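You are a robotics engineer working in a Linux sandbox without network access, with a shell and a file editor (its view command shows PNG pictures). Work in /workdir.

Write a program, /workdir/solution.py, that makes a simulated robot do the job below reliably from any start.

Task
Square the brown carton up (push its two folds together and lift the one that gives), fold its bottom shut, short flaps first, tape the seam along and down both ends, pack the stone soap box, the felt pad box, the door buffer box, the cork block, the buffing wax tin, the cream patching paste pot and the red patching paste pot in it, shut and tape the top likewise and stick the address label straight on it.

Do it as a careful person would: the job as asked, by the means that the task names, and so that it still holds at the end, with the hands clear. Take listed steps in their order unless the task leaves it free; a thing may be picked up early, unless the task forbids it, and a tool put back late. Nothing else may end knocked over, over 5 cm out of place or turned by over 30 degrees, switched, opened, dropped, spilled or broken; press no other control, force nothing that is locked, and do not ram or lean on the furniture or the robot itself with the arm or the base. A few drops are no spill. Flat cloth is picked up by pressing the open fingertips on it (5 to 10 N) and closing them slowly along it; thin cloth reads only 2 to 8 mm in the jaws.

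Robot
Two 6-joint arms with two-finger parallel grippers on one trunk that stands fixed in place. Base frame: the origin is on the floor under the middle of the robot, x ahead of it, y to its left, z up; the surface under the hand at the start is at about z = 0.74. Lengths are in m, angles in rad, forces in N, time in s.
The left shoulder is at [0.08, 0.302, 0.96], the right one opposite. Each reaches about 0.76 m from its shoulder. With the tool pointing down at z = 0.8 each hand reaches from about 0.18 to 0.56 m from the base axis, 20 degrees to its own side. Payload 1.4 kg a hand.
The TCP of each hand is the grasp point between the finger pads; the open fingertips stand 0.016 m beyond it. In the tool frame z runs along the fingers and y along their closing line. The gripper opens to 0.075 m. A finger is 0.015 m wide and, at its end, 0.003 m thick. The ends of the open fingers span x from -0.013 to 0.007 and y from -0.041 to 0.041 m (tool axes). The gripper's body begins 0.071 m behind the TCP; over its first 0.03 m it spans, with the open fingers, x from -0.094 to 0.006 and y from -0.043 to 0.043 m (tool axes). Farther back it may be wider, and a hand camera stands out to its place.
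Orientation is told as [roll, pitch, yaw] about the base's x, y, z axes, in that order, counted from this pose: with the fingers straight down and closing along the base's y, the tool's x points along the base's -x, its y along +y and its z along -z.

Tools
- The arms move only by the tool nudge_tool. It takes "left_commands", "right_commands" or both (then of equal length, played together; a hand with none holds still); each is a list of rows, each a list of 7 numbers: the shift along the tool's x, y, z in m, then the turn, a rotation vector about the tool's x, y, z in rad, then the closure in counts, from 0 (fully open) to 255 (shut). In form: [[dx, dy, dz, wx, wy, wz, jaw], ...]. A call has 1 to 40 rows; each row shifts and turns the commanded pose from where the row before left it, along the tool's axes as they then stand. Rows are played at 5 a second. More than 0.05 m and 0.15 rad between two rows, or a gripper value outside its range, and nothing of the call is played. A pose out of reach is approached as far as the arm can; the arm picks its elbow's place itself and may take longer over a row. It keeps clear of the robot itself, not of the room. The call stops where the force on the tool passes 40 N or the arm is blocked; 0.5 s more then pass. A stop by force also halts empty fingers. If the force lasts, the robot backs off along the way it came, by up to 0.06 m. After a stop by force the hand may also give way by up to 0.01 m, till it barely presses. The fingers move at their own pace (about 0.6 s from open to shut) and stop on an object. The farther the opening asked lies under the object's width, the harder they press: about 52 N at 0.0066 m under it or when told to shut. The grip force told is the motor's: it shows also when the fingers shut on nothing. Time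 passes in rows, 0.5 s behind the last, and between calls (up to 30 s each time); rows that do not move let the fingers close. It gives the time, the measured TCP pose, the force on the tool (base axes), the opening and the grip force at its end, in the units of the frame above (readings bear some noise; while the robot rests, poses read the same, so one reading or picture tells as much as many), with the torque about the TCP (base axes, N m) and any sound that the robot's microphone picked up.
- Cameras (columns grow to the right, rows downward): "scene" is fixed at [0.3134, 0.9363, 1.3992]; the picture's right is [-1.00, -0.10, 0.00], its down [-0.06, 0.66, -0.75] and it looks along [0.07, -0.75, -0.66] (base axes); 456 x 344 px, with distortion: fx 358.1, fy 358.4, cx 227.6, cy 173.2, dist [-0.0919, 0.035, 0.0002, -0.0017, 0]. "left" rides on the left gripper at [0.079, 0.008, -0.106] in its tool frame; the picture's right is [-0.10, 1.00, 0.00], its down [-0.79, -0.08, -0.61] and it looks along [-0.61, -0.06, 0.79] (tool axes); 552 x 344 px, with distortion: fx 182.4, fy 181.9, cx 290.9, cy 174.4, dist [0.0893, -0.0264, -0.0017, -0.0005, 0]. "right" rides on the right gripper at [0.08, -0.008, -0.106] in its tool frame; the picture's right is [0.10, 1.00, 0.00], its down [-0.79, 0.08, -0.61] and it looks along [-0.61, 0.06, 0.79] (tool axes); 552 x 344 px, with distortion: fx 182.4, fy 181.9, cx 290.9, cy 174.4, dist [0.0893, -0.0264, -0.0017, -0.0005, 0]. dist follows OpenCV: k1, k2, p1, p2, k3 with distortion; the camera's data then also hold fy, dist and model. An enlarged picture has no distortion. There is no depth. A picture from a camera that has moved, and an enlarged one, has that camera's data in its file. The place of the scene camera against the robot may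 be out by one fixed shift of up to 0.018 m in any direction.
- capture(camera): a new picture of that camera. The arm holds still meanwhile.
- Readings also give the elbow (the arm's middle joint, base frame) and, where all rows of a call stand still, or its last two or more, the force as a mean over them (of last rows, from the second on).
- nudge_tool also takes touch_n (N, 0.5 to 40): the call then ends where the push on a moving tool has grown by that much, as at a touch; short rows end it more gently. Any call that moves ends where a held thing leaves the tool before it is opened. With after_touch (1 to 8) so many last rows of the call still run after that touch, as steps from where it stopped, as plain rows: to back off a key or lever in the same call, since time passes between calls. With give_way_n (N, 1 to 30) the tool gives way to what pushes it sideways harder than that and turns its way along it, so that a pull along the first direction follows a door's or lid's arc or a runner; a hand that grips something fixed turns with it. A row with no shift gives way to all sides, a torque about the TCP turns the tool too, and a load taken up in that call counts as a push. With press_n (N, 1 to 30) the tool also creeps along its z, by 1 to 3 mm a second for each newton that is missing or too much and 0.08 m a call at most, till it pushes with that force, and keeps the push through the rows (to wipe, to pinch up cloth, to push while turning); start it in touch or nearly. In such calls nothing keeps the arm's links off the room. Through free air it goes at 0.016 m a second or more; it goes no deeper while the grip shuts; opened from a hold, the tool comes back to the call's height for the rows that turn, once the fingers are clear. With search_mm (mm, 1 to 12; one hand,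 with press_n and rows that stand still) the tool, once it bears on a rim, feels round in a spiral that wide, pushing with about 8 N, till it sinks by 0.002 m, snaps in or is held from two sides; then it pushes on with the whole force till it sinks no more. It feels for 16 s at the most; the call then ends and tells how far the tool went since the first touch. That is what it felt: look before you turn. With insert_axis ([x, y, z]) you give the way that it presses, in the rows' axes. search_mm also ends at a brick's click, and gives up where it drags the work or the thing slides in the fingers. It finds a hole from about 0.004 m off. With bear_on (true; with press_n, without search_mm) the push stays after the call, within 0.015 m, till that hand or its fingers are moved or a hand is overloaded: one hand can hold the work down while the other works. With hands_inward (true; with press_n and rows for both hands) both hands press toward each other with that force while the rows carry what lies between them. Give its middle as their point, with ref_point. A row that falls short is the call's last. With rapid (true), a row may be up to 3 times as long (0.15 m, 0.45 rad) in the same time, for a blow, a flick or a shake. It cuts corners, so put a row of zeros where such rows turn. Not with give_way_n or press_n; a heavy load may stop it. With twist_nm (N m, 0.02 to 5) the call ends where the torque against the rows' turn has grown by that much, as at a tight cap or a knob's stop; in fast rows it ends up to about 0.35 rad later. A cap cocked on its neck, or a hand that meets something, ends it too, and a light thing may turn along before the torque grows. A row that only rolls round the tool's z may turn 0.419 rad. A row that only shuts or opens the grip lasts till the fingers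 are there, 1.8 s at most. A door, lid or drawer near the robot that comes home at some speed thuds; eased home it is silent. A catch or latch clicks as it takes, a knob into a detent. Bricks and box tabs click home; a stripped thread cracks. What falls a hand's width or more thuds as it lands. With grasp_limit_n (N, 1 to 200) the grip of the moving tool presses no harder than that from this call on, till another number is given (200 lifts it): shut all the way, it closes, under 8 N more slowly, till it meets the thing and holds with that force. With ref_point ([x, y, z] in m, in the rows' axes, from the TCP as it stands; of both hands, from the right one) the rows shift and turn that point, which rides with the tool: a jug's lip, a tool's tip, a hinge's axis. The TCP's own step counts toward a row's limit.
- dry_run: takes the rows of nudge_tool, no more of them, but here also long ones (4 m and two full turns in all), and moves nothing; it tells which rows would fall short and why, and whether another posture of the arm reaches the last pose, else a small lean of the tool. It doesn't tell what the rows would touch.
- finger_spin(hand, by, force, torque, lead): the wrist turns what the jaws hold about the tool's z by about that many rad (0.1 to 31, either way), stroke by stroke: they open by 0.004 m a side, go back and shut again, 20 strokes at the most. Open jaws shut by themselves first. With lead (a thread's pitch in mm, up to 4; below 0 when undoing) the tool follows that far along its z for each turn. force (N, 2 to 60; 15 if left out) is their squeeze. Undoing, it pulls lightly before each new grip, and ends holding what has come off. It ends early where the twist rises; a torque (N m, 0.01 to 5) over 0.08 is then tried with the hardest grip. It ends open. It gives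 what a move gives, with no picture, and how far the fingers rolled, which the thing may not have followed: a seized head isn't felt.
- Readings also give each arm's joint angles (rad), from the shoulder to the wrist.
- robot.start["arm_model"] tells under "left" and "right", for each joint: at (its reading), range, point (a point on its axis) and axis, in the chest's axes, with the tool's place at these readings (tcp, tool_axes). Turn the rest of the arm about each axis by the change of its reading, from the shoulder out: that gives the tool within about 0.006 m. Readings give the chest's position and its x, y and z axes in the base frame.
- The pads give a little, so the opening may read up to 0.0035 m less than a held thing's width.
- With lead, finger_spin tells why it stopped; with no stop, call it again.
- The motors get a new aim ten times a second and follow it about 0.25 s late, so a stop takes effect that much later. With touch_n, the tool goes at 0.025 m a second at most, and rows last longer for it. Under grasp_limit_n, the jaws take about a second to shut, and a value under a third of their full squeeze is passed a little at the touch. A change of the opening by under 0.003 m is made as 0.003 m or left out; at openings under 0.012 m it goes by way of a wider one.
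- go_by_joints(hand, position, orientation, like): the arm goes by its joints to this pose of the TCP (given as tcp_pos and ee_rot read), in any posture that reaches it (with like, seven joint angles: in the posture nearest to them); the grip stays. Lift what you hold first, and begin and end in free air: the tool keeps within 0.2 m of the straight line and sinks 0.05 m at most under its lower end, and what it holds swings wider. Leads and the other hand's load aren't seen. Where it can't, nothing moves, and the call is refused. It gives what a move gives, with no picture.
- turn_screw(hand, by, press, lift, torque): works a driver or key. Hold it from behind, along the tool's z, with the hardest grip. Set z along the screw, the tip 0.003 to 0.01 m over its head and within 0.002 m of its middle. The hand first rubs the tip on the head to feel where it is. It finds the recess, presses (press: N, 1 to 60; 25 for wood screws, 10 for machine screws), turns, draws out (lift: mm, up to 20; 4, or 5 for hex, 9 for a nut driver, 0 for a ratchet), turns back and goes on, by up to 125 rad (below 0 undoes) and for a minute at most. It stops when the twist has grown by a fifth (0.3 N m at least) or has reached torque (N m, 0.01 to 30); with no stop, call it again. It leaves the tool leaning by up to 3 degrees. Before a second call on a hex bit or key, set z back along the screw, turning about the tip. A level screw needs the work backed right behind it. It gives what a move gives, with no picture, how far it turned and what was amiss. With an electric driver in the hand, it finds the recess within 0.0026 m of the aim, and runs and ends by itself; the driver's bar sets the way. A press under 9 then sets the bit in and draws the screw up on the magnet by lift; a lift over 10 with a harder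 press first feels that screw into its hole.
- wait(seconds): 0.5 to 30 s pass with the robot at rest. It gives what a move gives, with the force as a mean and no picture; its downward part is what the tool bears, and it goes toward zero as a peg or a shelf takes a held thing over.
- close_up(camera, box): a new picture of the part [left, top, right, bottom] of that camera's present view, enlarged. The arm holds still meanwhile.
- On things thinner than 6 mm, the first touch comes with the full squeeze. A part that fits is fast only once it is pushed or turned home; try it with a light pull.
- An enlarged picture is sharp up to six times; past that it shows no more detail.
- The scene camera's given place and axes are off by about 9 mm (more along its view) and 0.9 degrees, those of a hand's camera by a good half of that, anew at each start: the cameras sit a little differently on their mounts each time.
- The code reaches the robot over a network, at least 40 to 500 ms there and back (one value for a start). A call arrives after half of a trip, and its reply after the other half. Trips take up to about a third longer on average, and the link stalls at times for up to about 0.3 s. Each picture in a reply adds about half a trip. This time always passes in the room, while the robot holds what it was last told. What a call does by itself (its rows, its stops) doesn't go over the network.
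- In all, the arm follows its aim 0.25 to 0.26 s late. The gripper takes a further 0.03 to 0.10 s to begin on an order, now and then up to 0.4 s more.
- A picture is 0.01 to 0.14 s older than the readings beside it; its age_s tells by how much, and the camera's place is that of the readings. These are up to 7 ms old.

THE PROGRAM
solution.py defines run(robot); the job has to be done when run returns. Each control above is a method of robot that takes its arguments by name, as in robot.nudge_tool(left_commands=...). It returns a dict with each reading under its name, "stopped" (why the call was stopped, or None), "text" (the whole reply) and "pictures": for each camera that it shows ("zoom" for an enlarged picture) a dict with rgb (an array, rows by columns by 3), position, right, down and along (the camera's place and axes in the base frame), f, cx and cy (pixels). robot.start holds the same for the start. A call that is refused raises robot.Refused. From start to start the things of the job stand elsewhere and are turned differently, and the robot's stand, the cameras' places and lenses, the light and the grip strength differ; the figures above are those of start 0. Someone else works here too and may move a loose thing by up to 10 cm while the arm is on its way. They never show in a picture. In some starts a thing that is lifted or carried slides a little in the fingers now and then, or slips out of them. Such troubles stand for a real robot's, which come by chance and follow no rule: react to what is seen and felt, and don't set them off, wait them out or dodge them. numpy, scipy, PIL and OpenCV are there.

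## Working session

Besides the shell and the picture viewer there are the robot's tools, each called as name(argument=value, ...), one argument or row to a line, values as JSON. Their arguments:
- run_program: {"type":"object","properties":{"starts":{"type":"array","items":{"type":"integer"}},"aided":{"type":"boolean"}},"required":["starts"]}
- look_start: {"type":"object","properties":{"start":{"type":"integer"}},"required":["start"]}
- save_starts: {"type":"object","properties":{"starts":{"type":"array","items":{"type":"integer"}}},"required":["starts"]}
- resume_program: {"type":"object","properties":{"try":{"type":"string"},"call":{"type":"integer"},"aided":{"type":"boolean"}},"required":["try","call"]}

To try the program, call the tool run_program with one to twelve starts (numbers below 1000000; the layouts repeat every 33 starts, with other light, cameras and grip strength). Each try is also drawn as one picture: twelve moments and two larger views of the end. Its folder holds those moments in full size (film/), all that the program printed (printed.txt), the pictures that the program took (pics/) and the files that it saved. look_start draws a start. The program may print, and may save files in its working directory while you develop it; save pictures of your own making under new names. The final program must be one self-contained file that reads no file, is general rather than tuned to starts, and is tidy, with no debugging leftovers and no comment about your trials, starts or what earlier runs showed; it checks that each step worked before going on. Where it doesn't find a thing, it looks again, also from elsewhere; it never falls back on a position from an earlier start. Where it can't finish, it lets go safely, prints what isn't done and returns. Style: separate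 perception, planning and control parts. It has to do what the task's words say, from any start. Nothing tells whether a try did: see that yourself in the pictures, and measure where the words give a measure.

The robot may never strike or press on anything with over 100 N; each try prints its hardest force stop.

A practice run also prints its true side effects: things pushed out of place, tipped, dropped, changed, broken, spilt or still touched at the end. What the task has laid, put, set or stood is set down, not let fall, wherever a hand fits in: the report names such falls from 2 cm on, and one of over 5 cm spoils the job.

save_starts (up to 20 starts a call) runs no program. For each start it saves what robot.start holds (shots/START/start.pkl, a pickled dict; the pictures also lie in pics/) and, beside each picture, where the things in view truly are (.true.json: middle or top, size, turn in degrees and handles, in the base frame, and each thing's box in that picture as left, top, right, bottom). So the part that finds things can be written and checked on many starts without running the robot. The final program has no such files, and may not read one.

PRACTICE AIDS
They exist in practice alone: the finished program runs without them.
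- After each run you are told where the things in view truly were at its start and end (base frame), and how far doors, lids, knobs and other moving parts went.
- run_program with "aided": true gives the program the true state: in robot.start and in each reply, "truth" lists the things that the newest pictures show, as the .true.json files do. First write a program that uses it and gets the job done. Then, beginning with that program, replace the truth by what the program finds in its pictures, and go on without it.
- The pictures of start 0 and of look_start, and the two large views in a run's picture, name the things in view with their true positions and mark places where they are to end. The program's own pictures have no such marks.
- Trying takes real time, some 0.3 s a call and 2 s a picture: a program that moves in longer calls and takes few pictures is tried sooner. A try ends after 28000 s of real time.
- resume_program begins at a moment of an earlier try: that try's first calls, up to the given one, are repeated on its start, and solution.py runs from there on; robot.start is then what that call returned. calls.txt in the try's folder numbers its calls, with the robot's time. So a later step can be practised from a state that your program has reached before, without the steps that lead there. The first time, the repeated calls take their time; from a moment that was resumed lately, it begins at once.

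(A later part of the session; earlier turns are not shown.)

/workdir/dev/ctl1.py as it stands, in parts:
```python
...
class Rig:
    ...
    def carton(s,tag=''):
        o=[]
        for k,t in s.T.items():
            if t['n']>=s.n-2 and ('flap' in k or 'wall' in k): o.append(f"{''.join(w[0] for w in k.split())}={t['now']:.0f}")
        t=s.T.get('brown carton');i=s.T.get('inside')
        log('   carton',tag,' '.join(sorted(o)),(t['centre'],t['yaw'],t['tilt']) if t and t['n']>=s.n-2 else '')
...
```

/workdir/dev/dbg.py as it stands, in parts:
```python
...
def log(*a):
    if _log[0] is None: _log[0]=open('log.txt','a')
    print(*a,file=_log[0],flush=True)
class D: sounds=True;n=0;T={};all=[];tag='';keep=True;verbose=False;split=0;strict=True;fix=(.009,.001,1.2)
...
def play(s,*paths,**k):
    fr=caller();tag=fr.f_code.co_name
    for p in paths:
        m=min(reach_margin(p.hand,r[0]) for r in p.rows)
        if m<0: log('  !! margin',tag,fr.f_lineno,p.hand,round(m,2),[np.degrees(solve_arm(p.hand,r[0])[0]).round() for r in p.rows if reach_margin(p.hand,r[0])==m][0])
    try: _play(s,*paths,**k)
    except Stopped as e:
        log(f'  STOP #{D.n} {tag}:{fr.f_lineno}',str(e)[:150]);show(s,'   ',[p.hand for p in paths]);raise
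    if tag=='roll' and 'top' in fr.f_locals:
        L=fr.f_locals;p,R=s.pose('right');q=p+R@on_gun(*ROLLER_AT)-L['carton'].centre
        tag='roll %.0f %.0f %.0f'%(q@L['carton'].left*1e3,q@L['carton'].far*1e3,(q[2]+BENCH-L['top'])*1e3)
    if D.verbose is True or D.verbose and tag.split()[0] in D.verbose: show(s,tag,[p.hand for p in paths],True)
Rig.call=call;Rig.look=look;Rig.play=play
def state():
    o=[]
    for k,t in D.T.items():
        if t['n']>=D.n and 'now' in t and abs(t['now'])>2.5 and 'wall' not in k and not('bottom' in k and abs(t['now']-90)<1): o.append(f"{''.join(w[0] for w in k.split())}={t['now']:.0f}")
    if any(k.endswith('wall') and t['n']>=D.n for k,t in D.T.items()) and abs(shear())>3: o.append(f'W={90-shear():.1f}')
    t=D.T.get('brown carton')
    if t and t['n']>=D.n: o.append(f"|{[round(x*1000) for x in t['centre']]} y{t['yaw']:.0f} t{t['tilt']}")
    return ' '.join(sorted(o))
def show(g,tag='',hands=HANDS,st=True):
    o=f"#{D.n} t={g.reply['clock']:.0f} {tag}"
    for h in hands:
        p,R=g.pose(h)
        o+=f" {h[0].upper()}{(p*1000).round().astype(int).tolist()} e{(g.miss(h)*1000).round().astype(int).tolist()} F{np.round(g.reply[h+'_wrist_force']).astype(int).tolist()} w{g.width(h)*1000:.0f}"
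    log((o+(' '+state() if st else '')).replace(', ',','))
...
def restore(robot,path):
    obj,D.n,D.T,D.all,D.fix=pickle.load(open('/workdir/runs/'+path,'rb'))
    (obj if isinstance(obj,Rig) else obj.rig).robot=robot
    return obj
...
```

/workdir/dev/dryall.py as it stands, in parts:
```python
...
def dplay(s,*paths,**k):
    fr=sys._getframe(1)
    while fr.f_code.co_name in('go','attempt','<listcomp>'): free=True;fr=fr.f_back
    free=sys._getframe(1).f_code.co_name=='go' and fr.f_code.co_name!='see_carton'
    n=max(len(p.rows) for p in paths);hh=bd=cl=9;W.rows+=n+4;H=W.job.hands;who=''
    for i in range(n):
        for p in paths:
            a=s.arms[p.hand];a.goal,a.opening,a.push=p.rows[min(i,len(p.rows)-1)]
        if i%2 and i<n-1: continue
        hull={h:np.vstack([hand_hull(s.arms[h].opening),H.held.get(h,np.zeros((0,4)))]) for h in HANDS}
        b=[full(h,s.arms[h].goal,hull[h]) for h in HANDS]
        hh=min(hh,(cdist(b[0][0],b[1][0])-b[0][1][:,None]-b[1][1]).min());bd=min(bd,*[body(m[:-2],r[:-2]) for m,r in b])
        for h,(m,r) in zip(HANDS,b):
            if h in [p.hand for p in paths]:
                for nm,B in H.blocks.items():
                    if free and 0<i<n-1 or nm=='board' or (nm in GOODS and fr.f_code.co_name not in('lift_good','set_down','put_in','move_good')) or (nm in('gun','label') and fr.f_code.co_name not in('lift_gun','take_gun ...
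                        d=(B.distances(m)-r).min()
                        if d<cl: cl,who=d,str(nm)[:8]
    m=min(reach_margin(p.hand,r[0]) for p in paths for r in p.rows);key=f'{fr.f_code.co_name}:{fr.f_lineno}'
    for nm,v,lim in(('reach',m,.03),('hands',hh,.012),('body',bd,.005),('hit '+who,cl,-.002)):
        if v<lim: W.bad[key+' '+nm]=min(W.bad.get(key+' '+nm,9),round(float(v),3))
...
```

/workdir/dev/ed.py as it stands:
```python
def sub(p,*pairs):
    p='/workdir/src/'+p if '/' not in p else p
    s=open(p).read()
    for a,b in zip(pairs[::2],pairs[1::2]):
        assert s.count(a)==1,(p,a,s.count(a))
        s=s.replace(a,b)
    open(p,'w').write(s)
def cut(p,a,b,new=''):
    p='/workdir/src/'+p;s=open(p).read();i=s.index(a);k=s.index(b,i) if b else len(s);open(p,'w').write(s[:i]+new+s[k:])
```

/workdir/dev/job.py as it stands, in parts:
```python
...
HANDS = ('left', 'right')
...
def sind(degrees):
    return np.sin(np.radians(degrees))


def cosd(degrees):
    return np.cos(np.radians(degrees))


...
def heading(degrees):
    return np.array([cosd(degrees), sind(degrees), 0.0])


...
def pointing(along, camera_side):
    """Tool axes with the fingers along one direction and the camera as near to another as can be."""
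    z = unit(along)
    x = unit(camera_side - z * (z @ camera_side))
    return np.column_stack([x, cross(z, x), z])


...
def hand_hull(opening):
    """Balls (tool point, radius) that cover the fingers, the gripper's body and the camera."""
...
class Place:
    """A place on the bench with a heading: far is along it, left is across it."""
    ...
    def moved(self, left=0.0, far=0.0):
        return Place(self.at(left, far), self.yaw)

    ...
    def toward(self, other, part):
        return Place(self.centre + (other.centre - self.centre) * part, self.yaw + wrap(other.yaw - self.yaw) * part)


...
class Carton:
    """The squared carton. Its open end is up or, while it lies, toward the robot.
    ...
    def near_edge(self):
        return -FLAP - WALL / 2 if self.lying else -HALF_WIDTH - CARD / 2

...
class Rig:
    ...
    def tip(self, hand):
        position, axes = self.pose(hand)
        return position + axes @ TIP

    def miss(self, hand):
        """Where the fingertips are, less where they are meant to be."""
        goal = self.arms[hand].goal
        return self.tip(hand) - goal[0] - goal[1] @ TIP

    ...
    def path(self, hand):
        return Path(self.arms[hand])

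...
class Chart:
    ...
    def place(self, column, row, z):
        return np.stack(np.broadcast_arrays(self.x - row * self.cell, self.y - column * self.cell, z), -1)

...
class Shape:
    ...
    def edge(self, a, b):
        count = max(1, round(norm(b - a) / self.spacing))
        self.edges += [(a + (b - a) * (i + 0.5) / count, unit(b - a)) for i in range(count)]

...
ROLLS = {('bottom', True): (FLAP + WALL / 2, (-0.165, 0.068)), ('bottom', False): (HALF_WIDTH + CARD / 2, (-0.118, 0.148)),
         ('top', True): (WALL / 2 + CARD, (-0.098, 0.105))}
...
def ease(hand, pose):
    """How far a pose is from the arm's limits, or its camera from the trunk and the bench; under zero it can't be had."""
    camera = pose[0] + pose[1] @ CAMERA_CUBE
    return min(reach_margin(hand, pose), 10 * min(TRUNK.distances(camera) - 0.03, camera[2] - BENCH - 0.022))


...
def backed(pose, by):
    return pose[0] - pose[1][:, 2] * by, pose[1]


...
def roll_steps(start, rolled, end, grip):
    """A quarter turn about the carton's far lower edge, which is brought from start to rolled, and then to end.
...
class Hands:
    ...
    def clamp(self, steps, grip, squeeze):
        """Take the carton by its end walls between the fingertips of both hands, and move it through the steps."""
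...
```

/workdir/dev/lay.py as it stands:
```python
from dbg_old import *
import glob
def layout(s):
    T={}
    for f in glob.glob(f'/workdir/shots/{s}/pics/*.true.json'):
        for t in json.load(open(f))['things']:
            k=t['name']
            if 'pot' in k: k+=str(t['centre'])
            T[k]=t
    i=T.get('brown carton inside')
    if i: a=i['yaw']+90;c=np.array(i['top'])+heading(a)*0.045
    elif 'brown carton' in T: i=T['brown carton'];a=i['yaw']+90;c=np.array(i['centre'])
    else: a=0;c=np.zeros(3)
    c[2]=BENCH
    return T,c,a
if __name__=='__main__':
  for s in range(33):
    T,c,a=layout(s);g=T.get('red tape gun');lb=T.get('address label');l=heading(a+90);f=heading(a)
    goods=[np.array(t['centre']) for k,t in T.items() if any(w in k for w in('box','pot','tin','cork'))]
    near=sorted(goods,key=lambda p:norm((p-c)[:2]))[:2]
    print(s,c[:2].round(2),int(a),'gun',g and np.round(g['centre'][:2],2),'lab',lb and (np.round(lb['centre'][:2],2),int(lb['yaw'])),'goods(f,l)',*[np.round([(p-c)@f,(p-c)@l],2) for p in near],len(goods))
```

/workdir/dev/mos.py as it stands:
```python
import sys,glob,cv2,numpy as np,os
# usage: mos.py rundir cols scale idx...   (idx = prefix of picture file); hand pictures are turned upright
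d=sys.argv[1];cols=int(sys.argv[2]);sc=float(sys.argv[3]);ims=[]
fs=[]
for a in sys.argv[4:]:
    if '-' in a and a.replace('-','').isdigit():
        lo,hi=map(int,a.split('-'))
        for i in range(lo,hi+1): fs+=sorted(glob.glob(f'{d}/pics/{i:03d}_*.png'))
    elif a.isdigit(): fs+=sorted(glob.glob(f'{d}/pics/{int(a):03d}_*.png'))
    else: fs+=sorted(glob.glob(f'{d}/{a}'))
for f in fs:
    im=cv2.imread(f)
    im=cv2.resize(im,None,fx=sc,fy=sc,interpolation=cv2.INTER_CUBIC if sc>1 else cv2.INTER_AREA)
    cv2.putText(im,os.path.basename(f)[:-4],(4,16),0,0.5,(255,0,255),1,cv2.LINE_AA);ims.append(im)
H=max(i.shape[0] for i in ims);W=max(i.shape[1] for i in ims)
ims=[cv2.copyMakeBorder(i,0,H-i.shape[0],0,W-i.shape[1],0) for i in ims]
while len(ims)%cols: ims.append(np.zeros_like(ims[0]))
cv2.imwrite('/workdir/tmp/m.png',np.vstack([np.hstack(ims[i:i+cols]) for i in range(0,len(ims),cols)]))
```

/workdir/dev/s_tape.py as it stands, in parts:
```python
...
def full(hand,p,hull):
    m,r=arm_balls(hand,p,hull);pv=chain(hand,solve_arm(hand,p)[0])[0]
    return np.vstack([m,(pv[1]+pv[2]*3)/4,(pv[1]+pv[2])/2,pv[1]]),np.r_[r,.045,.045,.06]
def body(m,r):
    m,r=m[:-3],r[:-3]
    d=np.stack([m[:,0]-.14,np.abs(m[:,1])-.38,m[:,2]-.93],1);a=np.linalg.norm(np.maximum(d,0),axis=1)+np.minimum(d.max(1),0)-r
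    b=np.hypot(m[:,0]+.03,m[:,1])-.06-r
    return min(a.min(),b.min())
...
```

run_program(
  starts=[44,49,55,51],
  aided=true,
)

```text
start 44: the program ran to its end; ended at 490 s after 199 calls; force stops 0; side effects: none; picture: runs/085_start44/film.png
truly, at the start (base frame, m): stone soap box middle [0.377, 0.48, 0.754], turned -23.0 degrees; brown carton inside top [0.522, 0.152, 0.818], turned -95.0 degrees; felt pad box middle [0.514, 0.496, 0.756], turned 98.0 degrees; door buffer box middle [0.579, 0.399, 0.752], turned -87.0 degrees; cork block middle [0.376, 0.285, 0.753], turned 97.0 degrees; buffing wax tin middle [0.474, 0.325, 0.755], turned 123.0 degrees; patching paste pot middle [0.369, 0.112, 0.76], turned -63.0 degrees; patching paste pot middle [0.35, 0.37, 0.76], turned 128.0 degrees; address label middle [0.443, -0.379, 0.815], turned -106.0 degrees; brown carton back bottom flap middle [0.464, 0.007, 0.751], turned to 0.0 degrees (shut 90.0, open 0.0); brown carton left bottom flap middle [0.486, 0.191, 0.748], turned to 0.0 degrees (shut 90.0, open 0.0); brown carton back wall middle [0.553, -0.002, 0.751], turned to 178.0 degrees (shut 90.0, open 0.0); brown carton front bottom flap middle [0.478, 0.156, 0.742], turned to 0.0 degrees (shut 90.0, open 0.0); red tape gun middle [0.504, -0.219, 0.769], turned 7.0 degrees; brown carton left wall middle [0.57, 0.183, 0.748], turned to 2.0 degrees (shut 90.0, open 0.0); brown carton back top flap middle [0.641, -0.01, 0.751], turned to 0.0 degrees (shut 90.0, open 0.0)
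truly, at the end (base frame, m): brown carton middle [0.346, -0.053, 0.866], turned -51.0 degrees; stone soap box middle [0.377, 0.48, 0.754], turned -23.0 degrees; brown carton inside top [0.405, -0.005, 0.911], turned -51.0 degrees; felt pad box middle [0.514, 0.496, 0.756], turned 98.0 degrees; door buffer box middle [0.579, 0.399, 0.752], turned -87.0 degrees; cork block middle [0.376, 0.285, 0.753], turned 97.0 degrees; buffing wax tin middle [0.474, 0.325, 0.755], turned 123.0 degrees; patching paste pot middle [0.426, 0.393, 0.76], turned -19.0 degrees; patching paste pot middle [0.35, 0.37, 0.76], turned 128.0 degrees; address label middle [0.443, -0.379, 0.815], turned -106.0 degrees; brown carton front bottom flap middle [0.346, -0.053, 0.955], turned to -0.1 degrees (shut 90.0, open 0.0); brown carton left bottom flap middle [0.359, 0.049, 0.912], turned to 92.3 degrees (shut 90.0, open 0.0); brown carton left wall middle [0.336, 0.079, 0.866], turned to 87.4 degrees (shut 90.0, open 0.0); brown carton right bottom flap middle [0.455, -0.063, 0.913], turned to 91.1 degrees (shut 90.0, open 0.0); brown carton back bottom flap middle [0.469, 0.039, 0.955], turned to 0.0 degrees (shut 90.0, open 0.0); brown carton right wall middle [0.478, -0.093, 0.866], turned to 87.4 degrees (shut 90.0, open 0.0)
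truly, parts that move: brown carton back bottom flap turns from 90 (shut) to 0 (open) degrees: 0 at the start, 0 to 0 on the way, 0 at the end; brown carton left bottom flap turns from 90 (shut) to 0 (open) degrees: 0 at the start, 0 to 152.7 on the way, 92.3 at the end; brown carton back wall turns from 90 (shut) to 0 (open) degrees: 178 at the start, 45 to 178 on the way, 88.8 at the end; brown carton front bottom flap turns from 90 (shut) to 0 (open) degrees: 0 at the start, -0.1 to 0.1 on the way, -0.1 at the end; brown carton left wall turns from 90 (shut) to 0 (open) degrees: 2 at the start, 2 to 135 on the way, 87.4 at the end; brown carton back top flap turns from 90 (shut) to 0 (open) degrees: 0 at the start, 0 to 0 on the way, 0 at the end; brown carton left top flap turns from 90 (shut) to 0 (open) degrees: 0 at the start, 0 to 0 on the way, 0 at the end; brown carton right bottom flap turns from 90 (shut) to 0 (open) degrees: -0 at the start, -0 to 151.5 on the way, 91.1 at the end

start 49: the program ran to its end; ended at 298 s after 157 calls; force stops 0; side effects: none; picture: runs/085_start49/film.png
truly, at the start (base frame, m): brown carton middle [0.303, 0.145, 0.742], turned -89.0 degrees; stone soap box middle [0.44, 0.48, 0.754], turned 20.0 degrees; brown carton inside top [0.258, 0.144, 0.818], turned -89.0 degrees; felt pad box middle [0.552, 0.476, 0.756], turned 111.0 degrees; door buffer box middle [0.438, 0.384, 0.752], turned -170.0 degrees; cork block middle [0.341, 0.526, 0.753], turned 36.0 degrees; buffing wax tin middle [0.345, 0.356, 0.755], turned -159.0 degrees; patching paste pot middle [0.623, 0.335, 0.76], turned -117.0 degrees; patching paste pot middle [0.571, 0.22, 0.76], turned -13.0 degrees; address label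 middle [0.517, -0.384, 0.815], turned -82.0 degrees; brown carton back wall middle [0.307, -0.005, 0.751], turned to 178.0 degrees (shut 90.0, open 0.0); brown carton back bottom flap middle [0.218, -0.007, 0.751], turned to 0.0 degrees (shut 90.0, open 0.0); brown carton front bottom flap middle [0.214, 0.143, 0.742], turned to 0.0 degrees (shut 90.0, open 0.0); brown carton back top flap middle [0.395, -0.003, 0.751], turned to 0.0 degrees (shut 90.0, open 0.0); brown carton left wall middle [0.302, 0.18, 0.748], turned to 2.0 degrees (shut 90.0, open 0.0); brown carton left bottom flap middle [0.217, 0.178, 0.748], turned to 0.0 degrees (shut 90.0, open 0.0)
truly, at the end (base frame, m): brown carton middle [0.425, -0.085, 0.866], turned 21.0 degrees; stone soap box middle [0.44, 0.48, 0.754], turned 20.0 degrees; brown carton inside top [0.397, -0.013, 0.911], turned 21.0 degrees; felt pad box middle [0.552, 0.476, 0.756], turned 111.0 degrees; door buffer box middle [0.438, 0.384, 0.752], turned -170.0 degrees; cork block middle [0.341, 0.526, 0.753], turned 36.0 degrees; buffing wax tin middle [0.345, 0.356, 0.755], turned -159.0 degrees; patching paste pot middle [0.623, 0.335, 0.76], turned -117.0 degrees; patching paste pot middle [0.439, 0.318, 0.76], turned -1.0 degrees; address label middle [0.517, -0.384, 0.815], turned -82.0 degrees; brown carton left bottom flap middle [0.359, -0.058, 0.951], turned to 0.4 degrees (shut 90.0, open 0.0); brown carton front bottom flap middle [0.424, -0.084, 0.955], turned to 1.3 degrees (shut 90.0, open 0.0); brown carton left wall middle [0.358, -0.058, 0.866], turned to 37.7 degrees (shut 90.0, open 0.0); brown carton back bottom flap middle [0.501, 0.046, 0.955], turned to 1.0 degrees (shut 90.0, open 0.0); brown carton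 back wall middle [0.501, 0.047, 0.866], turned to 142.3 degrees (shut 90.0, open 0.0); brown carton right bottom flap middle [0.567, 0.019, 0.951], turned to 0.7 degrees (shut 90.0, open 0.0)
truly, parts that move: brown carton back wall turns from 90 (shut) to 0 (open) degrees: 178 at the start, 45 to 178 on the way, 142.3 at the end; brown carton back bottom flap turns from 90 (shut) to 0 (open) degrees: 0 at the start, -1.3 to 1 on the way, 1 at the end; brown carton front bottom flap turns from 90 (shut) to 0 (open) degrees: 0 at the start, -2.2 to 1.3 on the way, 1.3 at the end; brown carton back top flap turns from 90 (shut) to 0 (open) degrees: 0 at the start, 0 to 0 on the way, 0 at the end; brown carton left wall turns from 90 (shut) to 0 (open) degrees: 2 at the start, 2 to 135 on the way, 37.7 at the end; brown carton left bottom flap turns from 90 (shut) to 0 (open) degrees: 0 at the start, 0 to 5.2 on the way, 0.4 at the end; brown carton left top flap turns from 90 (shut) to 0 (open) degrees: 0 at the start, 0 to 0 on the way, -0 at the end; brown carton front top flap turns from 90 (shut) to 0 (open) degrees: 0 at the start, -0.5 to 0.1 on the way, -0.5 at the end

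start 55: the program ran to its end; ended at 354 s after 172 calls; force stops 0; side effects: none; picture: runs/085_start55/film.png
truly, at the start (base frame, m): stone soap box middle [0.348, 0.449, 0.754], turned 56.0 degrees; brown carton inside top [0.428, 0.24, 0.818], turned -94.0 degrees; felt pad box middle [0.454, 0.477, 0.756], turned -55.0 degrees; door buffer box middle [0.478, 0.593, 0.752], turned 113.0 degrees; cork block middle [0.565, 0.435, 0.753], turned 64.0 degrees; buffing wax tin middle [0.386, 0.566, 0.755], turned -92.0 degrees; patching paste pot middle [0.65, 0.4, 0.76], turned -95.0 degrees; patching paste pot middle [0.624, 0.175, 0.76], turned -36.0 degrees; address label middle [0.389, -0.346, 0.815], turned -128.0 degrees; brown carton right bottom flap middle [0.376, 0.058, 0.744], turned to -0.0 degrees (shut 90.0, open 0.0); brown carton back bottom flap middle [0.375, 0.093, 0.751], turned to 0.0 degrees (shut 90.0, open 0.0); brown carton back wall middle [0.463, 0.088, 0.751], turned to 178.0 degrees (shut 90.0, open 0.0); brown carton front bottom flap middle [0.384, 0.243, 0.742], turned to 0.0 degrees (shut 90.0, open 0.0); red tape gun middle [0.454, -0.169, 0.769], turned 7.0 degrees; brown carton left bottom flap middle [0.39, 0.278, 0.748], turned to 0.0 degrees (shut 90.0, open 0.0); brown carton back top flap middle [0.552, 0.082, 0.751], turned to 0.0 degrees (shut 90.0, open 0.0)
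truly, at the end (base frame, m): brown carton middle [0.356, 0.011, 0.866], turned -17.0 degrees; stone soap box middle [0.348, 0.449, 0.754], turned 56.0 degrees; brown carton inside top [0.379, 0.084, 0.911], turned -17.0 degrees; felt pad box middle [0.454, 0.477, 0.756], turned -55.0 degrees; door buffer box middle [0.478, 0.593, 0.752], turned 113.0 degrees; cork block middle [0.565, 0.435, 0.753], turned 64.0 degrees; buffing wax tin middle [0.386, 0.566, 0.755], turned -92.0 degrees; patching paste pot middle [0.65, 0.4, 0.76], turned -95.0 degrees; patching paste pot middle [0.396, 0.406, 0.76], turned -18.0 degrees; address label middle [0.389, -0.346, 0.815], turned -128.0 degrees; brown carton left bottom flap middle [0.319, 0.079, 0.951], turned to 1.2 degrees (shut 90.0, open 0.0); brown carton front bottom flap middle [0.356, 0.011, 0.955], turned to -0.3 degrees (shut 90.0, open 0.0); brown carton left wall middle [0.318, 0.08, 0.866], turned to 43.0 degrees (shut 90.0, open 0.0); brown carton back bottom flap middle [0.492, 0.079, 0.955], turned to 1.0 degrees (shut 90.0, open 0.0); brown carton right bottom flap middle [0.53, 0.011, 0.951], turned to 1.1 degrees (shut 90.0, open 0.0); brown carton back wall middle [0.492, 0.079, 0.866], turned to 137.0 degrees (shut 90.0, open 0.0)
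truly, parts that move: brown carton right bottom flap turns from 90 (shut) to 0 (open) degrees: -0 at the start, -0 to 4.3 on the way, 1.1 at the end; brown carton back bottom flap turns from 90 (shut) to 0 (open) degrees: 0 at the start, -3.5 to 1 on the way, 1 at the end; brown carton back wall turns from 90 (shut) to 0 (open) degrees: 178 at the start, 45 to 178 on the way, 137 at the end; brown carton front bottom flap turns from 90 (shut) to 0 (open) degrees: 0 at the start, -4.6 to 0.7 on the way, -0.3 at the end; brown carton left bottom flap turns from 90 (shut) to 0 (open) degrees: 0 at the start, 0 to 6.1 on the way, 1.2 at the end; brown carton back top flap turns from 90 (shut) to 0 (open) degrees: 0 at the start, 0 to 0.1 on the way, 0.1 at the end; brown carton left wall turns from 90 (shut) to 0 (open) degrees: 2 at the start, 2 to 135 on the way, 43 at the end; brown carton left top flap turns from 90 (shut) to 0 (open) degrees: 0 at the start, 0 to 0.4 on the way, 0.3 at the end

start 51: the program ran to its end; ended at 270 s after 136 calls; force stops 0; side effects: none; picture: runs/085_start51/film.png
truly, at the start (base frame, m): brown carton middle [0.429, 0.129, 0.742], turned -56.0 degrees; stone soap box middle [0.566, 0.324, 0.754], turned 37.0 degrees; brown carton inside top [0.392, 0.104, 0.818], turned -56.0 degrees; felt pad box middle [0.421, 0.532, 0.756], turned -9.0 degrees; door buffer box middle [0.721, 0.286, 0.752], turned 56.0 degrees; cork block middle [0.676, 0.146, 0.753], turned 108.0 degrees; buffing wax tin middle [0.436, 0.432, 0.755], turned 76.0 degrees; patching paste pot middle [0.474, 0.336, 0.76], turned 32.0 degrees; patching paste pot middle [0.651, 0.454, 0.76], turned 48.0 degrees; address label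 middle [0.62, -0.412, 0.815], turned -55.0 degrees; brown carton front bottom flap middle [0.356, 0.079, 0.742], turned to 0.0 degrees (shut 90.0, open 0.0); brown carton left bottom flap middle [0.339, 0.111, 0.748], turned to 0.0 degrees (shut 90.0, open 0.0); brown carton back bottom flap middle [0.439, -0.045, 0.751], turned to 0.0 degrees (shut 90.0, open 0.0); brown carton left wall middle [0.41, 0.158, 0.748], turned to 2.0 degrees (shut 90.0, open 0.0); brown carton back wall middle [0.513, 0.004, 0.751], turned to 178.0 degrees (shut 90.0, open 0.0); red tape gun middle [0.504, -0.219, 0.769], turned 7.0 degrees
truly, at the end (base frame, m): brown carton middle [0.427, 0.034, 0.742], turned -59.0 degrees; stone soap box middle [0.566, 0.324, 0.754], turned 37.0 degrees; brown carton inside top [0.389, 0.011, 0.818], turned -59.0 degrees; felt pad box middle [0.421, 0.532, 0.756], turned -9.0 degrees; door buffer box middle [0.721, 0.286, 0.752], turned 56.0 degrees; cork block middle [0.379, 0.369, 0.753], turned 66.0 degrees; buffing wax tin middle [0.436, 0.432, 0.755], turned 76.0 degrees; patching paste pot middle [0.474, 0.336, 0.76], turned 32.0 degrees; patching paste pot middle [0.651, 0.454, 0.76], turned 48.0 degrees; address label middle [0.62, -0.412, 0.815], turned -55.0 degrees; brown carton back bottom flap middle [0.368, -0.04, 0.892], turned to 0.1 degrees (shut 90.0, open 0.0); brown carton left bottom flap middle [0.305, 0.072, 0.817], turned to 0.0 degrees (shut 90.0, open 0.0); brown carton back wall middle [0.444, 0.006, 0.892], turned to 102.8 degrees (shut 90.0, open 0.0); brown carton left wall middle [0.377, 0.116, 0.817], turned to 77.2 degrees (shut 90.0, open 0.0); brown carton right bottom flap middle [0.42, -0.119, 0.816], turned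 to 1.2 degrees (shut 90.0, open 0.0); brown carton back top flap middle [0.52, 0.052, 0.892], turned to 0.1 degrees (shut 90.0, open 0.0)
truly, parts that move: brown carton front bottom flap turns from 90 (shut) to 0 (open) degrees: 0 at the start, 0 to 0.1 on the way, 0.1 at the end; brown carton left bottom flap turns from 90 (shut) to 0 (open) degrees: 0 at the start, 0 to 0 on the way, 0 at the end; brown carton back bottom flap turns from 90 (shut) to 0 (open) degrees: 0 at the start, 0 to 0.1 on the way, 0.1 at the end; brown carton left wall turns from 90 (shut) to 0 (open) degrees: 2 at the start, 2 to 135 on the way, 77.2 at the end; brown carton back wall turns from 90 (shut) to 0 (open) degrees: 178 at the start, 45 to 178 on the way, 102.8 at the end; brown carton left top flap turns from 90 (shut) to 0 (open) degrees: 0 at the start, 0 to 0 on the way, 0 at the end; brown carton front top flap turns from 90 (shut) to 0 (open) degrees: 0 at the start, 0 to 0 on the way, 0 at the end; brown carton right bottom flap turns from 90 (shut) to 0 (open) degrees: -0 at the start, -0.1 to 1.5 on the way, 1.2 at the end
```

```bash
cd /workdir; cat > dev/l.sh <<'E'
#!/bin/bash
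# l.sh run [from-checkpoint] [width]
for d in /workdir/runs/${1}_*; do echo "== ${d##*/}"
awk -v c="CKPT $2" 'f||c=="CKPT "{print} index($0,c)==1{f=1}' $d/log.txt | grep -v '^fix\|bench (\|^CKPT' | cut -c1-${3:-170} | uniq; tail -5 $d/printed.txt 2>/dev/null| cut -c1-200; done
E
chmod +x dev/l.sh; dev/l.sh 085 01
```

```text
== 085_start44
#75 still flat 1.07/v0.92 (551,50,-6.5) d6,2
#80 still flat 1.08/v0.85 (484,0,0.3) d28,0
#85 still flat 1.12/v0.83 (472,-8,0.7) d14,1
#92 push_folds 0 False W=2.0 |[474, 72, 742] y-89 t0
#95 still flat 1.15/v0.80 (470,-7,1.3) d3,1
#101 push_folds 0.002 True W=52.4 |[475, 74, 742] y-88 t0
#109 t=250 see<square_up bottom lying (472,62,2.3) s3 0.79/e0.66/v0.92 err(-2,3,0.2) |[475, 60, 742] y-87 t0
#119 t=275 see<roll bottom  (495,17,14.9) s-1 0.37/e0.24/v0.83 0.26/e0.16/v0.94 0.76/e0.64/v0.85 0.35/e0.25/v0.85 err(2,0,-0.4) |[420, -1, 866] y-75 t90
#128 t=297 see<slide_to bottom  (419,4,12.5) s-1 0.72/e0.57/v0.86 0.30/e0.30/v0.84 err(-8,-1,0.0) |[346, -21, 866] y-77 t90
#146 t=351 see<fold bottom  (418,4,12.9) s-1 l3 r89 0.73/e0.54/v0.90 err(-4,1,-0.4) lbf=93 rbf=92 |[346, -16, 866] y-77 t90
#162 t=403 see<fold bottom  (419,3,12.5) s-1 l91 r90 0.76/e0.54/v0.91 err(-2,1,0.0) lbf=93 rbf=92 |[346, -16, 866] y-77 t90
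#171 t=425 see<slide_to bottom  (404,-21,38.5) s-1 l91 r90 0.67/e0.54/v0.89 0.49/e0.37/v0.83 err(3,-1,-0.0) lbf=93 rbf=92 |[342, -67, 866] y-51 t90
#180 t=445 see<slide_to bottom  (402,-20,38.0) s-1 l91 r90 0.65/e0.52/v0.89 0.65/e0.54/v0.90 err(4,-0,0.5) lbf=92 rbf=91 |[340, -65, 866] y-51 t90
#189 t=466 see<slide_to bottom  (403,-18,37.9) s-1 l91 r90 0.67/e0.53/v0.88 0.67/e0.54/v0.89 err(4,-1,0.7) lbf=92 rbf=91 |[340, -63, 866] y-51 t90
#198 t=487 see<slide_to bottom  (402,-24,37.7) s-1 l91 r90 0.68/e0.53/v0.90 0.68/e0.53/v0.90 err(7,1,-1.2) lbf=92 rbf=91 |[338, -64, 866] y-53 t90
FAILED 4 fold_shut Trouble("the carton can't be slid into place") 
== 085_start49
#75 still flat 0.97/v0.61 (304,67,3.0) d8,1
#80 still flat 1.13/v0.78 (436,1,-1.7) d28,-2
#85 still flat 1.11/v0.79 (447,-9,-1.4) d14,-1
#91 push_folds 0 True W=51.4 |[454, 72, 743] y-92 t1
#99 t=180 see<square_up bottom lying (452,59,-1.5) s2 0.81/e0.63/v0.92 err(-3,2,-0.1) |[454, 56, 742] y-92 t0
#112 t=206 see<roll bottom lying (464,20,20.9) s-12 0.35/e0.19/v0.86 0.59/e0.40/v0.91 0.39/e0.24/v0.87 0.60/e0.40/v0.91 0.36/e0.30/v0.89 0.72/e0.55/v0.96 err(20,2,0.6) W=
#125 t=232 see<roll bottom  (441,-10,20.4) s-1 0.57/e0.44/v0.88 0.24/e0.21/v0.86 0.57/e0.44/v0.88 0.25/e0.19/v0.82 0.56/e0.51/v0.88 0.29/e0.24/v0.92 err(27,9,1.0) W=73.9 
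FAILED 4 fold_shut Trouble("the carton can't be made out")  0.27/e0.26/v0.86 0.43/e0.38/v0.80 0.25/e0.21/v0.89 0.51/e0.45/v0.88 0.22/e0.20/v0.90 0.48/e0.42/v0.85
== 085_start51
#83 still flat 1.11/v0.79 (477,51,31.2) d3,-1
#88 still flat 1.14/v0.88 (465,-2,9.0) d14,9
#93 still flat 1.12/v0.88 (468,-6,4.9) d12,5
#101 push_folds 0 False W=2.0 |[465, 73, 742] y-86 t0
#104 still flat 1.15/v0.85 (466,-4,4.5) d2,-0
#111 push_folds 0.002 True W=53.9 |[468, 75, 742] y-85 t0
#119 t=234 see<square_up bottom lying (465,70,4.9) s4 0.76/e0.63/v0.94 err(-2,3,0.6) |[468, 68, 742] y-85 t0
FAILED 3 stand_up Trouble("the carton can't be made out")  0.36/e0.28/v0.83 0.51/e0.40/v0.85 0.40/e0.33/v0.81 0.52/e0.37/v0.94 0.28/e0.20/v0.89 0.43/e0.31/v0.95 0.32/e0.2
== 085_start55
#91 still flat 1.03/v0.78 (474,150,-4.1) d3,1
#96 still flat 1.13/v0.82 (462,-5,0.7) d10,1
#103 push_folds 0 False W=2.0 |[464, 60, 742] y-89 t0
#106 still flat 1.16/v0.81 (458,-17,0.9) d13,0
#113 push_folds 0.002 True W=52.0 |[465, 64, 743] y-89 t1
#121 t=235 see<square_up bottom lying (459,46,3.3) s4 0.75/e0.63/v0.93 err(-2,4,0.5) |[463, 44, 742] y-86 t0
#130 t=257 see<roll bottom lying (386,-12,9.5) s0 0.26/e0.16/v0.83 0.50/e0.39/v0.93 0.38/e0.25/v0.81 0.82/e0.64/v0.84 err(-5,4,0.2) |[391, -16, 742] y-80 t0
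#139 t=281 see<roll bottom  (443,13,18.1) s-1 0.57/e0.48/v0.90 0.27/e0.28/v0.79 err(-0,1,-0.3) W=81.1 |[371, -10, 866] y-72 t90
FAILED 4 fold_shut Trouble("the carton can't be made out")  0.25/e0.20/v0.84 0.40/e0.38/v0.78 0.27/e0.28/v0.85 0.37/e0.35/v0.87 0.29/e0.26/v0.92 0.34/e0.31/v0.82
```

```bash
cd /workdir; ls runs/085_start44 runs/085_start44/film; python3 dev/mos.py runs/085_start44 2 0.9 'v/17[01]*.png' 'v/19[78]*.png' 'pics/*scene*'; sed -n '160,182p' runs/085_start44/calls.txt | cut -c1-150
```

```text
runs/085_start44:
calls.txt
ck_00.pkl
ck_01.pkl
ck_02.pkl
ck_03.pkl
film
film.png
log.txt
pics
printed.txt
solution.py
v

runs/085_start44/film:
00_0s.png
01_22s.png
02_45s.png
03_62s.png
04_98s.png
05_127s.png
06_163s.png
07_205s.png
08_272s.png
09_323s.png
10_421s.png
11_490s.png
160 403.1 s nudge_tool
161 403.5 s close_up
162 404.2 s close_up
163 408.2 s nudge_tool
164 409.8 s nudge_tool
165 411.2 s nudge_tool
166 412.6 s nudge_tool
167 415.2 s nudge_tool
168 420.8 s nudge_tool
169 424.6 s nudge_tool
170 425.0 s close_up
171 425.7 s close_up
172 429.8 s nudge_tool
173 431.4 s nudge_tool
174 432.8 s nudge_tool
175 434.3 s nudge_tool
176 436.9 s nudge_tool
177 441.4 s nudge_tool
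178 445.2 s nudge_tool
179 445.7 s close_up
180 446.4 s close_up
181 450.6 s nudge_tool
182 452.4 s nudge_toolTraceback (most recent call last):
  File "/workdir/dev/mos.py", line 13, in <module>
    im=cv2.resize(im,None,fx=sc,fy=sc,interpolation=cv2.INTER_CUBIC if sc>1 else cv2.INTER_AREA)
cv2.error: OpenCV(4.12.0) /io/opencv/modules/imgproc/src/resize.cpp:4208: error: (-215:Assertion failed) !ssize.empty() in function 'resize'
```

View /workdir/tmp/m.png

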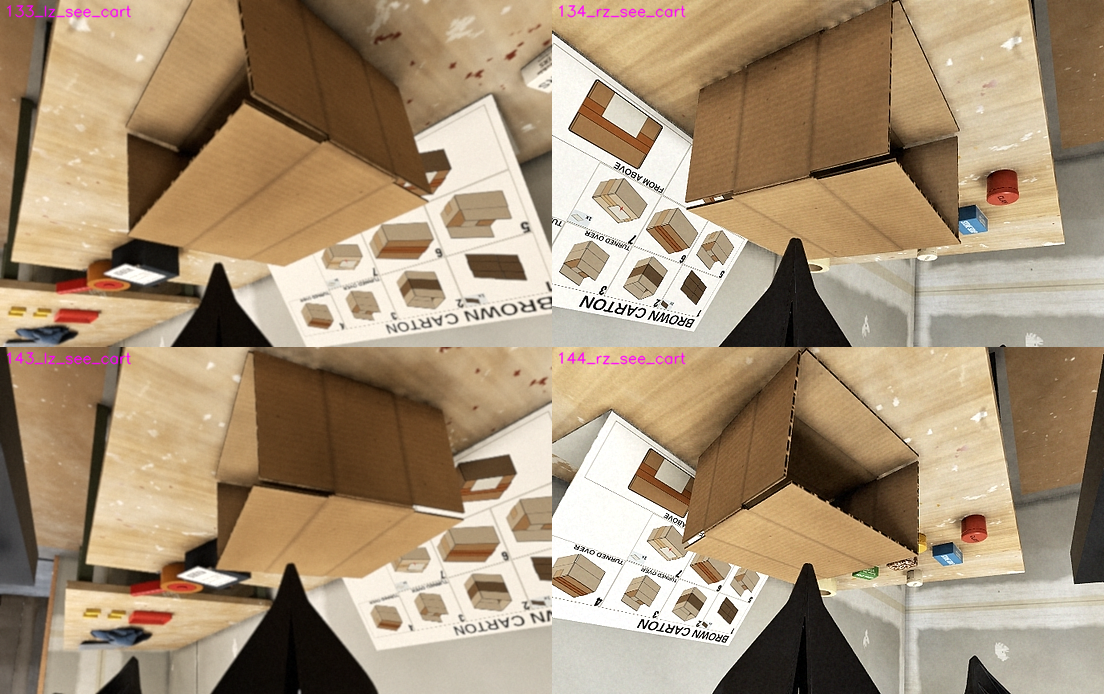

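```bash
cd /workdir; python3 dev/mos.py runs/085_start44 2 0.9 'v/17[01]*.png' 'v/199*.png' 'film/10*.png'
```

```text
(no output)
```

View /workdir/tmp/m.png

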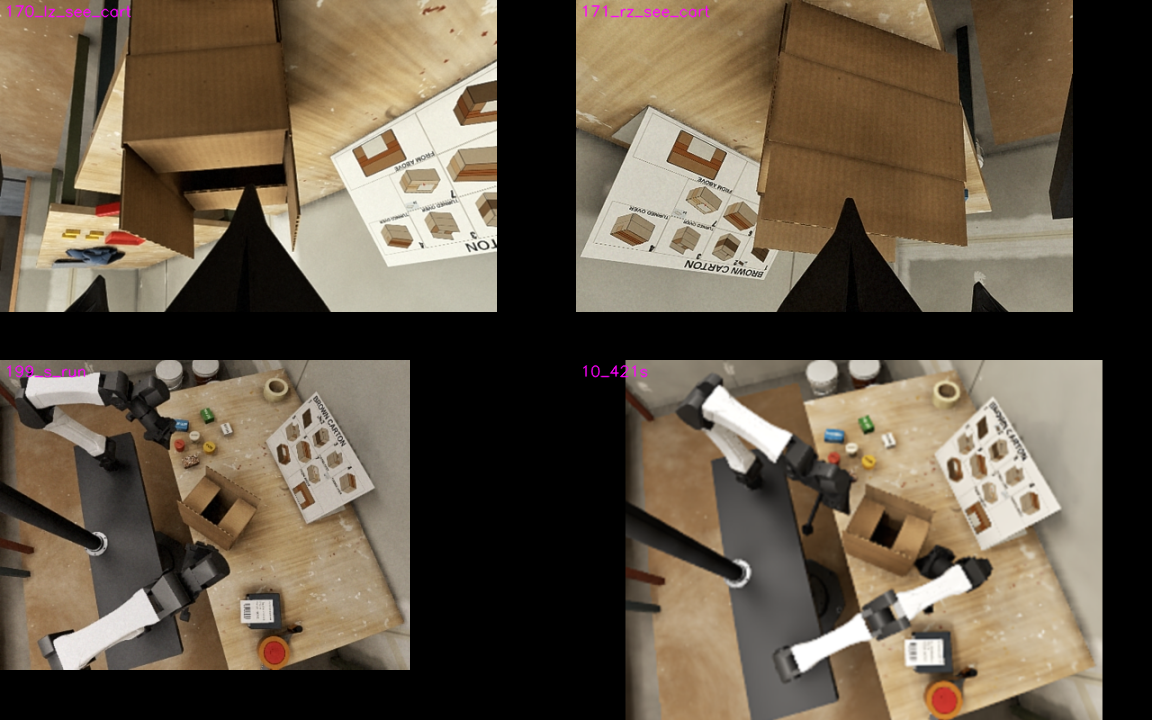

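```bash
cd /workdir; grep -n "def " tmp/50_pinch.py | sed -n 1,30p | cut -c1-90 | tr '\n' ' '; awk '/^def (pinch|stand|tip_|lift_way)/,/^$/' tmp/50_pinch.py | head -50; awk '/def stand_up/,/def clamp|def turn/' tmp/60_pinch.py | head -40
```

```text
35:    def __init__(self, bench, front): 49:def on_bench(bench, point): 54:def ease(hand, pose): 60:def easiest(hand, ways, enough=0.15): 72:def clearance(hand, pose, hull, blocks): 77:def within_reach(hand, pose): 82:def clear_way(hand, start, goal, hull, blocks): 104:def backed(pose, by): 108:def drag_way(hand, start, end): 116:def fold_way(flat, rise): 118:    def pose(angle, pitch): 129:def clamp_ways(steps, grip): 133:    def pose(hand, edge, tilt, pitch): 146:def slide_steps(start, end, tilt=0.0): 151:def roll_steps(start, rolled, end, grip): 158:def pinch_pose(hinge, yaw, tilt, rise): 165:def stand_way(lying, end): 187:    def __init__(self, hand, carton, rim, short, rest, sense): 197:    def touch(self, turn): 213:    def turn_at(self, tip, aimed): 226:    def __init__(self, good, turn, pitch, shift, roll=0.0, askew=0.0): 231:    def taking(self, place): 235:    def corners(self): 241:    def hull(self): 245:    def setting(self, point, yaw, pitch, roll=0.0): 255:    def __init__(self, along, across, floor, pitch, roll, shift=0.0, on=None): 259:    def way(self, carton, grasp): 261:        def pose(part, z, pitch): 277:def hover(pose): 283:def fits(pose, opening, blocks): def pinch_pose(hinge, yaw, tilt, rise):
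    """The left hand, raised by rise degrees, on the edge of a long flap that points at the robot and tilt degrees up."""
    flap, back = (-heading(yaw) * cosd(angle) + Z * sind(angle) for angle in (tilt, rise))
    left = heading(yaw + 90)
    return hinge + flap * (FLAP - 0.02) + left * 0.012, pointing(-back * cosd(40) - left * sind(40), left)

def stand_way(lying, end):
    """The left hand's way to stand the lying carton up by its upper long flap."""
    height = RIM['bottom'] - BENCH
    first = Place(lying.at(0, height - WALL / 2), lying.yaw)
    last = Place(end.at(0, -HALF_WIDTH - CARD / 2), end.yaw)
    way = []
    for tilt, rise, moved, turned_by, lift in ((0, 15, 0, 0, 0), (5, 15, 0, 0, 0), (16, 18, 0, 0, 0.002),
                                               (35, 37, 0.25, 0, 0.005), (55, 57, 0.6, 0, 0.01), (70, 72, 0.85, 0.3, 0.02),
                                               (85, 87, 1, 1, 0.015), (90, 92, 1, 1, 0.008), (90, 91, 1, 1, 0)):
        edge = Place(first.toward(last, moved).centre, first.toward(last, turned_by).yaw)
        hinge = edge.at(0, (2 * HALF_WIDTH + CARD / 2) * sind(tilt) - height * cosd(tilt),
                        BENCH + lift + height * sind(tilt) + (2 * HALF_WIDTH + CARD / 2) * cosd(tilt))
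        way.append(pinch_pose(hinge, edge.yaw, tilt, rise))
    return way

    def stand_up(self, lying, end):
        """Take the lying carton by its upper long flap and stand it with that end up."""
        rig = self.rig
        way = stand_way(lying, end)
        self.go(0.06, left=shifted(way[0], lying.left * 0.02 - lying.far * 0.06))
        rig.play(rig.path('left').line(way[0], step=0.015).line(way[1], rows=3, opening=0.02).line(way[2], rows=4, opening=0),
                 grasp_limit_n=30)
        path = rig.path('left')
        for pose in way[3:]:
            path.line(pose, step=0.02, turn=0.08)
        rig.play(path.hold(2, push=-Z * 2).hold(push=ZERO))
        rig.play(rig.path('left').hold(3, opening=0.04).line(backed(way[-1], 0.06), step=0.02), grasp_limit_n=FULL_GRIP)

    def clamp(self, steps, grip, squeeze):
```

```bash
cd /workdir/dev; cat > t.py <<'E'
from dryall import *
def pinch(hand,edge,tilt,lift,rise,skew,along,cam):
    h=RIM['bottom']-BENCH;w=2*HALF_WIDTH+CARD/2
    flap,back=(-edge.far*cosd(a)+Z*sind(a) for a in(tilt,rise));up=edge.far*sind(tilt)+Z*cosd(tilt);side=edge.left*SIDE[hand]
    return edge.centre+Z*lift+flap*(h+FLAP-.02)+up*w+side*along,pointing(-back*cosd(skew)-side*sind(skew),side*cam)
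def way(hand,lying,end,*g):
    first=lying.moved(0,FLAP+WALL/2);last=end.moved(0,-HALF_WIDTH-CARD/2);W=[]
    for tilt,rise,m,t,lift in((0,15,0,0,0),(5,15,0,0,0),(16,18,0,0,.002),(35,37,.3,0,.005),(55,57,.65,0,.01),(70,72,.9,.3,.02),(85,87,1,1,.015),(90,91,1,1,0)):
        W.append(pinch(hand,Place(first.toward(last,m).centre,first.toward(last,t).yaw),tilt,lift,rise,*g))
    return [backed(W[0],.05)]+W+[backed(W[-1],.05)]
res=[]
for hand in HANDS:
  for skew in(20,30,40,50,60,70):
    for along in(-.06,-.03,0,.03,.06):
      for cam in(1,-1):
        m=[];bb=[]
        for c in(Place((.425,.05),-4),Place((.475,.07),5),Place((.44,.07),5),Place((.46,.04),-4)):
          for e in(Place((.42,0),14),Place((.45,0),14)):
            W=way(hand,c,e,skew,along,cam);m.append([ease(hand,p) for p in W]);bb.append(min(body(*[a[:-2] for a in full(hand,p,hand_hull(.04))]) for p in W[:3]))
        m=np.min(m,0);res.append((min(m.min(),min(bb)*10),hand,skew,along,cam,m.round(2),round(min(bb),3)))
for r in sorted(res,key=lambda r:-r[0])[:10]: print(*r[1:])
E
python3 t.py
```

```text
right 60 -0.03 -1 [-0.12  0.03  0.14  0.26  0.06 -0.1  -0.07  0.21  0.01 -0.13] -0.002
right 60 -0.06 -1 [-0.1   0.11  0.21  0.25  0.03 -0.14 -0.14  0.1   0.04 -0.08] -0.0
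right 70 -0.03 -1 [-0.13  0.01  0.11  0.25  0.03 -0.16 -0.18  0.13  0.13 -0.04] 0.015
right 70 0 -1 [-0.2  -0.06  0.06  0.26  0.06 -0.11 -0.09  0.27  0.06 -0.15] 0.013
right 60 0 -1 [-0.19 -0.04  0.08  0.27  0.08 -0.05  0.02  0.17 -0.04 -0.2 ] -0.004
right 50 -0.06 -1 [-0.18  0.09  0.27  0.24  0.03 -0.11 -0.08  0.09 -0.11 -0.23] -0.016
right 70 -0.06 1 [-0.04  0.09  0.19  0.45  0.85  0.72  0.55  0.21  0.01 -0.12] -0.023
left 60 0.06 -1 [-0.2  -0.23 -0.03  0.36  0.29  0.12 -0.06 -0.24 -0.23 -0.07] -0.012
right 70 -0.06 -1 [-0.06  0.08  0.18  0.24  0.01 -0.2  -0.25 -0.02 -0.01  0.06] 0.017
right 50 -0.03 -1 [-0.18  0.07  0.2   0.25  0.06 -0.07 -0.02  0.09 -0.11 -0.25] -0.021
```

```bash
cd /workdir/dev; cat > t.py <<'E'
from ed import *
sub('./dbg.py',"""    try: _play(s,*paths,**k)
""","""    n=max(len(p.rows) for p in paths)
    if D.split and n>2*D.split and tag in D.verbose and sys._getframe(1).f_code.co_name!='go':
        import copy
        for i in range(0,n,D.split):
            qs=[copy.copy(p) for p in paths]
            for q in qs: q.rows=q.rows[i:i+D.split] or q.rows[-1:]
            _play(s,*qs,**k);D.each(s,f' .{i+D.split}',[p.hand for p in paths])
        return
    try: _play(s,*paths,**k)
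""","Rig.call=call;","D.each=lambda *a:show(*a)\nRig.call=call;")
E
python3 t.py; cat > ../solution.py <<'E'
import sys; sys.path.insert(0,'/workdir/dev')
from dbg import *
def each(s,tag,hs):
    t=D.T['brown carton'];yaw=t['yaw']+90;tl=t['tilt'];c=np.array(t['centre'])
    ax=-heading(yaw)*cosd(tl)+Z*sind(tl);up=heading(yaw)*sind(tl)+Z*cosd(tl);lf=heading(yaw+90)
    log(tag,*[(np.array([ax,up,lf])@(s.tip(h)-c)*1e3).round().astype(int) for h in HANDS],*[(s.miss(h)*1e3).round().astype(int) for h in HANDS],state())
def run(robot):
    D.verbose=('clamp',);D.split=3;D.each=each
    j=restore(robot,'085_start51/ck_02.pkl')
    edge,grip=ROLLS['bottom',True];after=Carton(j.stations.fold,'bottom',False)
    j.hands.clamp(roll_steps(j.carton.place.moved(0,edge),j.stations.rolls[0],after.place.moved(0,after.near_edge()),grip),grip,7)
E
```

```text
(no output)
```

resume_program(
  try="runs/085_start51",
  call=119,
  aided=true,
)

```text
start 51: the program ran to its end; ended at 269 s after 22 calls; force stops 0; side effects: none; picture: runs/086_start51/film.png
truly, at the start (base frame, m): brown carton middle [0.429, 0.129, 0.742], turned -56.0 degrees; stone soap box middle [0.566, 0.324, 0.754], turned 37.0 degrees; brown carton inside top [0.392, 0.104, 0.818], turned -56.0 degrees; felt pad box middle [0.421, 0.532, 0.756], turned -9.0 degrees; door buffer box middle [0.721, 0.286, 0.752], turned 56.0 degrees; cork block middle [0.676, 0.146, 0.753], turned 108.0 degrees; buffing wax tin middle [0.436, 0.432, 0.755], turned 76.0 degrees; patching paste pot middle [0.474, 0.336, 0.76], turned 32.0 degrees; patching paste pot middle [0.651, 0.454, 0.76], turned 48.0 degrees; address label middle [0.62, -0.412, 0.815], turned -55.0 degrees; brown carton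 front bottom flap middle [0.356, 0.079, 0.742], turned to 0.0 degrees (shut 90.0, open 0.0); brown carton left bottom flap middle [0.339, 0.111, 0.748], turned to 0.0 degrees (shut 90.0, open 0.0); brown carton back bottom flap middle [0.439, -0.045, 0.751], turned to 0.0 degrees (shut 90.0, open 0.0); brown carton left wall middle [0.41, 0.158, 0.748], turned to 2.0 degrees (shut 90.0, open 0.0); brown carton back wall middle [0.513, 0.004, 0.751], turned to 178.0 degrees (shut 90.0, open 0.0); red tape gun middle [0.504, -0.219, 0.769], turned 7.0 degrees
truly, at the end (base frame, m): brown carton middle [0.42, 0.01, 0.866], turned -83.0 degrees; stone soap box middle [0.566, 0.324, 0.754], turned 37.0 degrees; brown carton inside top [0.496, 0.019, 0.911], turned -83.0 degrees; felt pad box middle [0.421, 0.532, 0.756], turned -9.0 degrees; door buffer box middle [0.721, 0.286, 0.752], turned 56.0 degrees; cork block middle [0.379, 0.369, 0.753], turned 66.0 degrees; buffing wax tin middle [0.436, 0.432, 0.755], turned 76.0 degrees; patching paste pot middle [0.474, 0.336, 0.76], turned 32.0 degrees; patching paste pot middle [0.651, 0.454, 0.76], turned 48.0 degrees; address label middle [0.62, -0.412, 0.815], turned -55.0 degrees; brown carton right bottom flap middle [0.51, -0.09, 0.951], turned to 0.1 degrees (shut 90.0, open 0.0); brown carton left bottom flap middle [0.483, 0.132, 0.951], turned to 0.0 degrees (shut 90.0, open 0.0); brown carton right wall middle [0.51, -0.09, 0.866], turned to 91.4 degrees (shut 90.0, open 0.0); brown carton front bottom flap middle [0.42, 0.01, 0.955], turned to 0.2 degrees (shut 90.0, open 0.0); brown carton left wall middle [0.483, 0.132, 0.866], turned to 91.4 degrees (shut 90.0, open 0.0); brown carton back bottom flap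 middle [0.572, 0.032, 0.955], turned to 0.0 degrees (shut 90.0, open 0.0)
truly, parts that move: brown carton front bottom flap turns from 90 (shut) to 0 (open) degrees: 0 at the start, 0 to 0.2 on the way, 0.2 at the end; brown carton left bottom flap turns from 90 (shut) to 0 (open) degrees: 0 at the start, 0 to 0 on the way, 0 at the end; brown carton back bottom flap turns from 90 (shut) to 0 (open) degrees: 0 at the start, 0 to 0.1 on the way, 0 at the end; brown carton left wall turns from 90 (shut) to 0 (open) degrees: 2 at the start, 2 to 135 on the way, 91.4 at the end; brown carton back wall turns from 90 (shut) to 0 (open) degrees: 178 at the start, 45 to 178 on the way, 87.6 at the end; brown carton left top flap turns from 90 (shut) to 0 (open) degrees: 0 at the start, 0 to 0 on the way, 0 at the end; brown carton front top flap turns from 90 (shut) to 0 (open) degrees: 0 at the start, 0 to 0.1 on the way, 0.1 at the end; brown carton back top flap turns from 90 (shut) to 0 (open) degrees: 0 at the start, 0 to 0.1 on the way, 0.1 at the end
```

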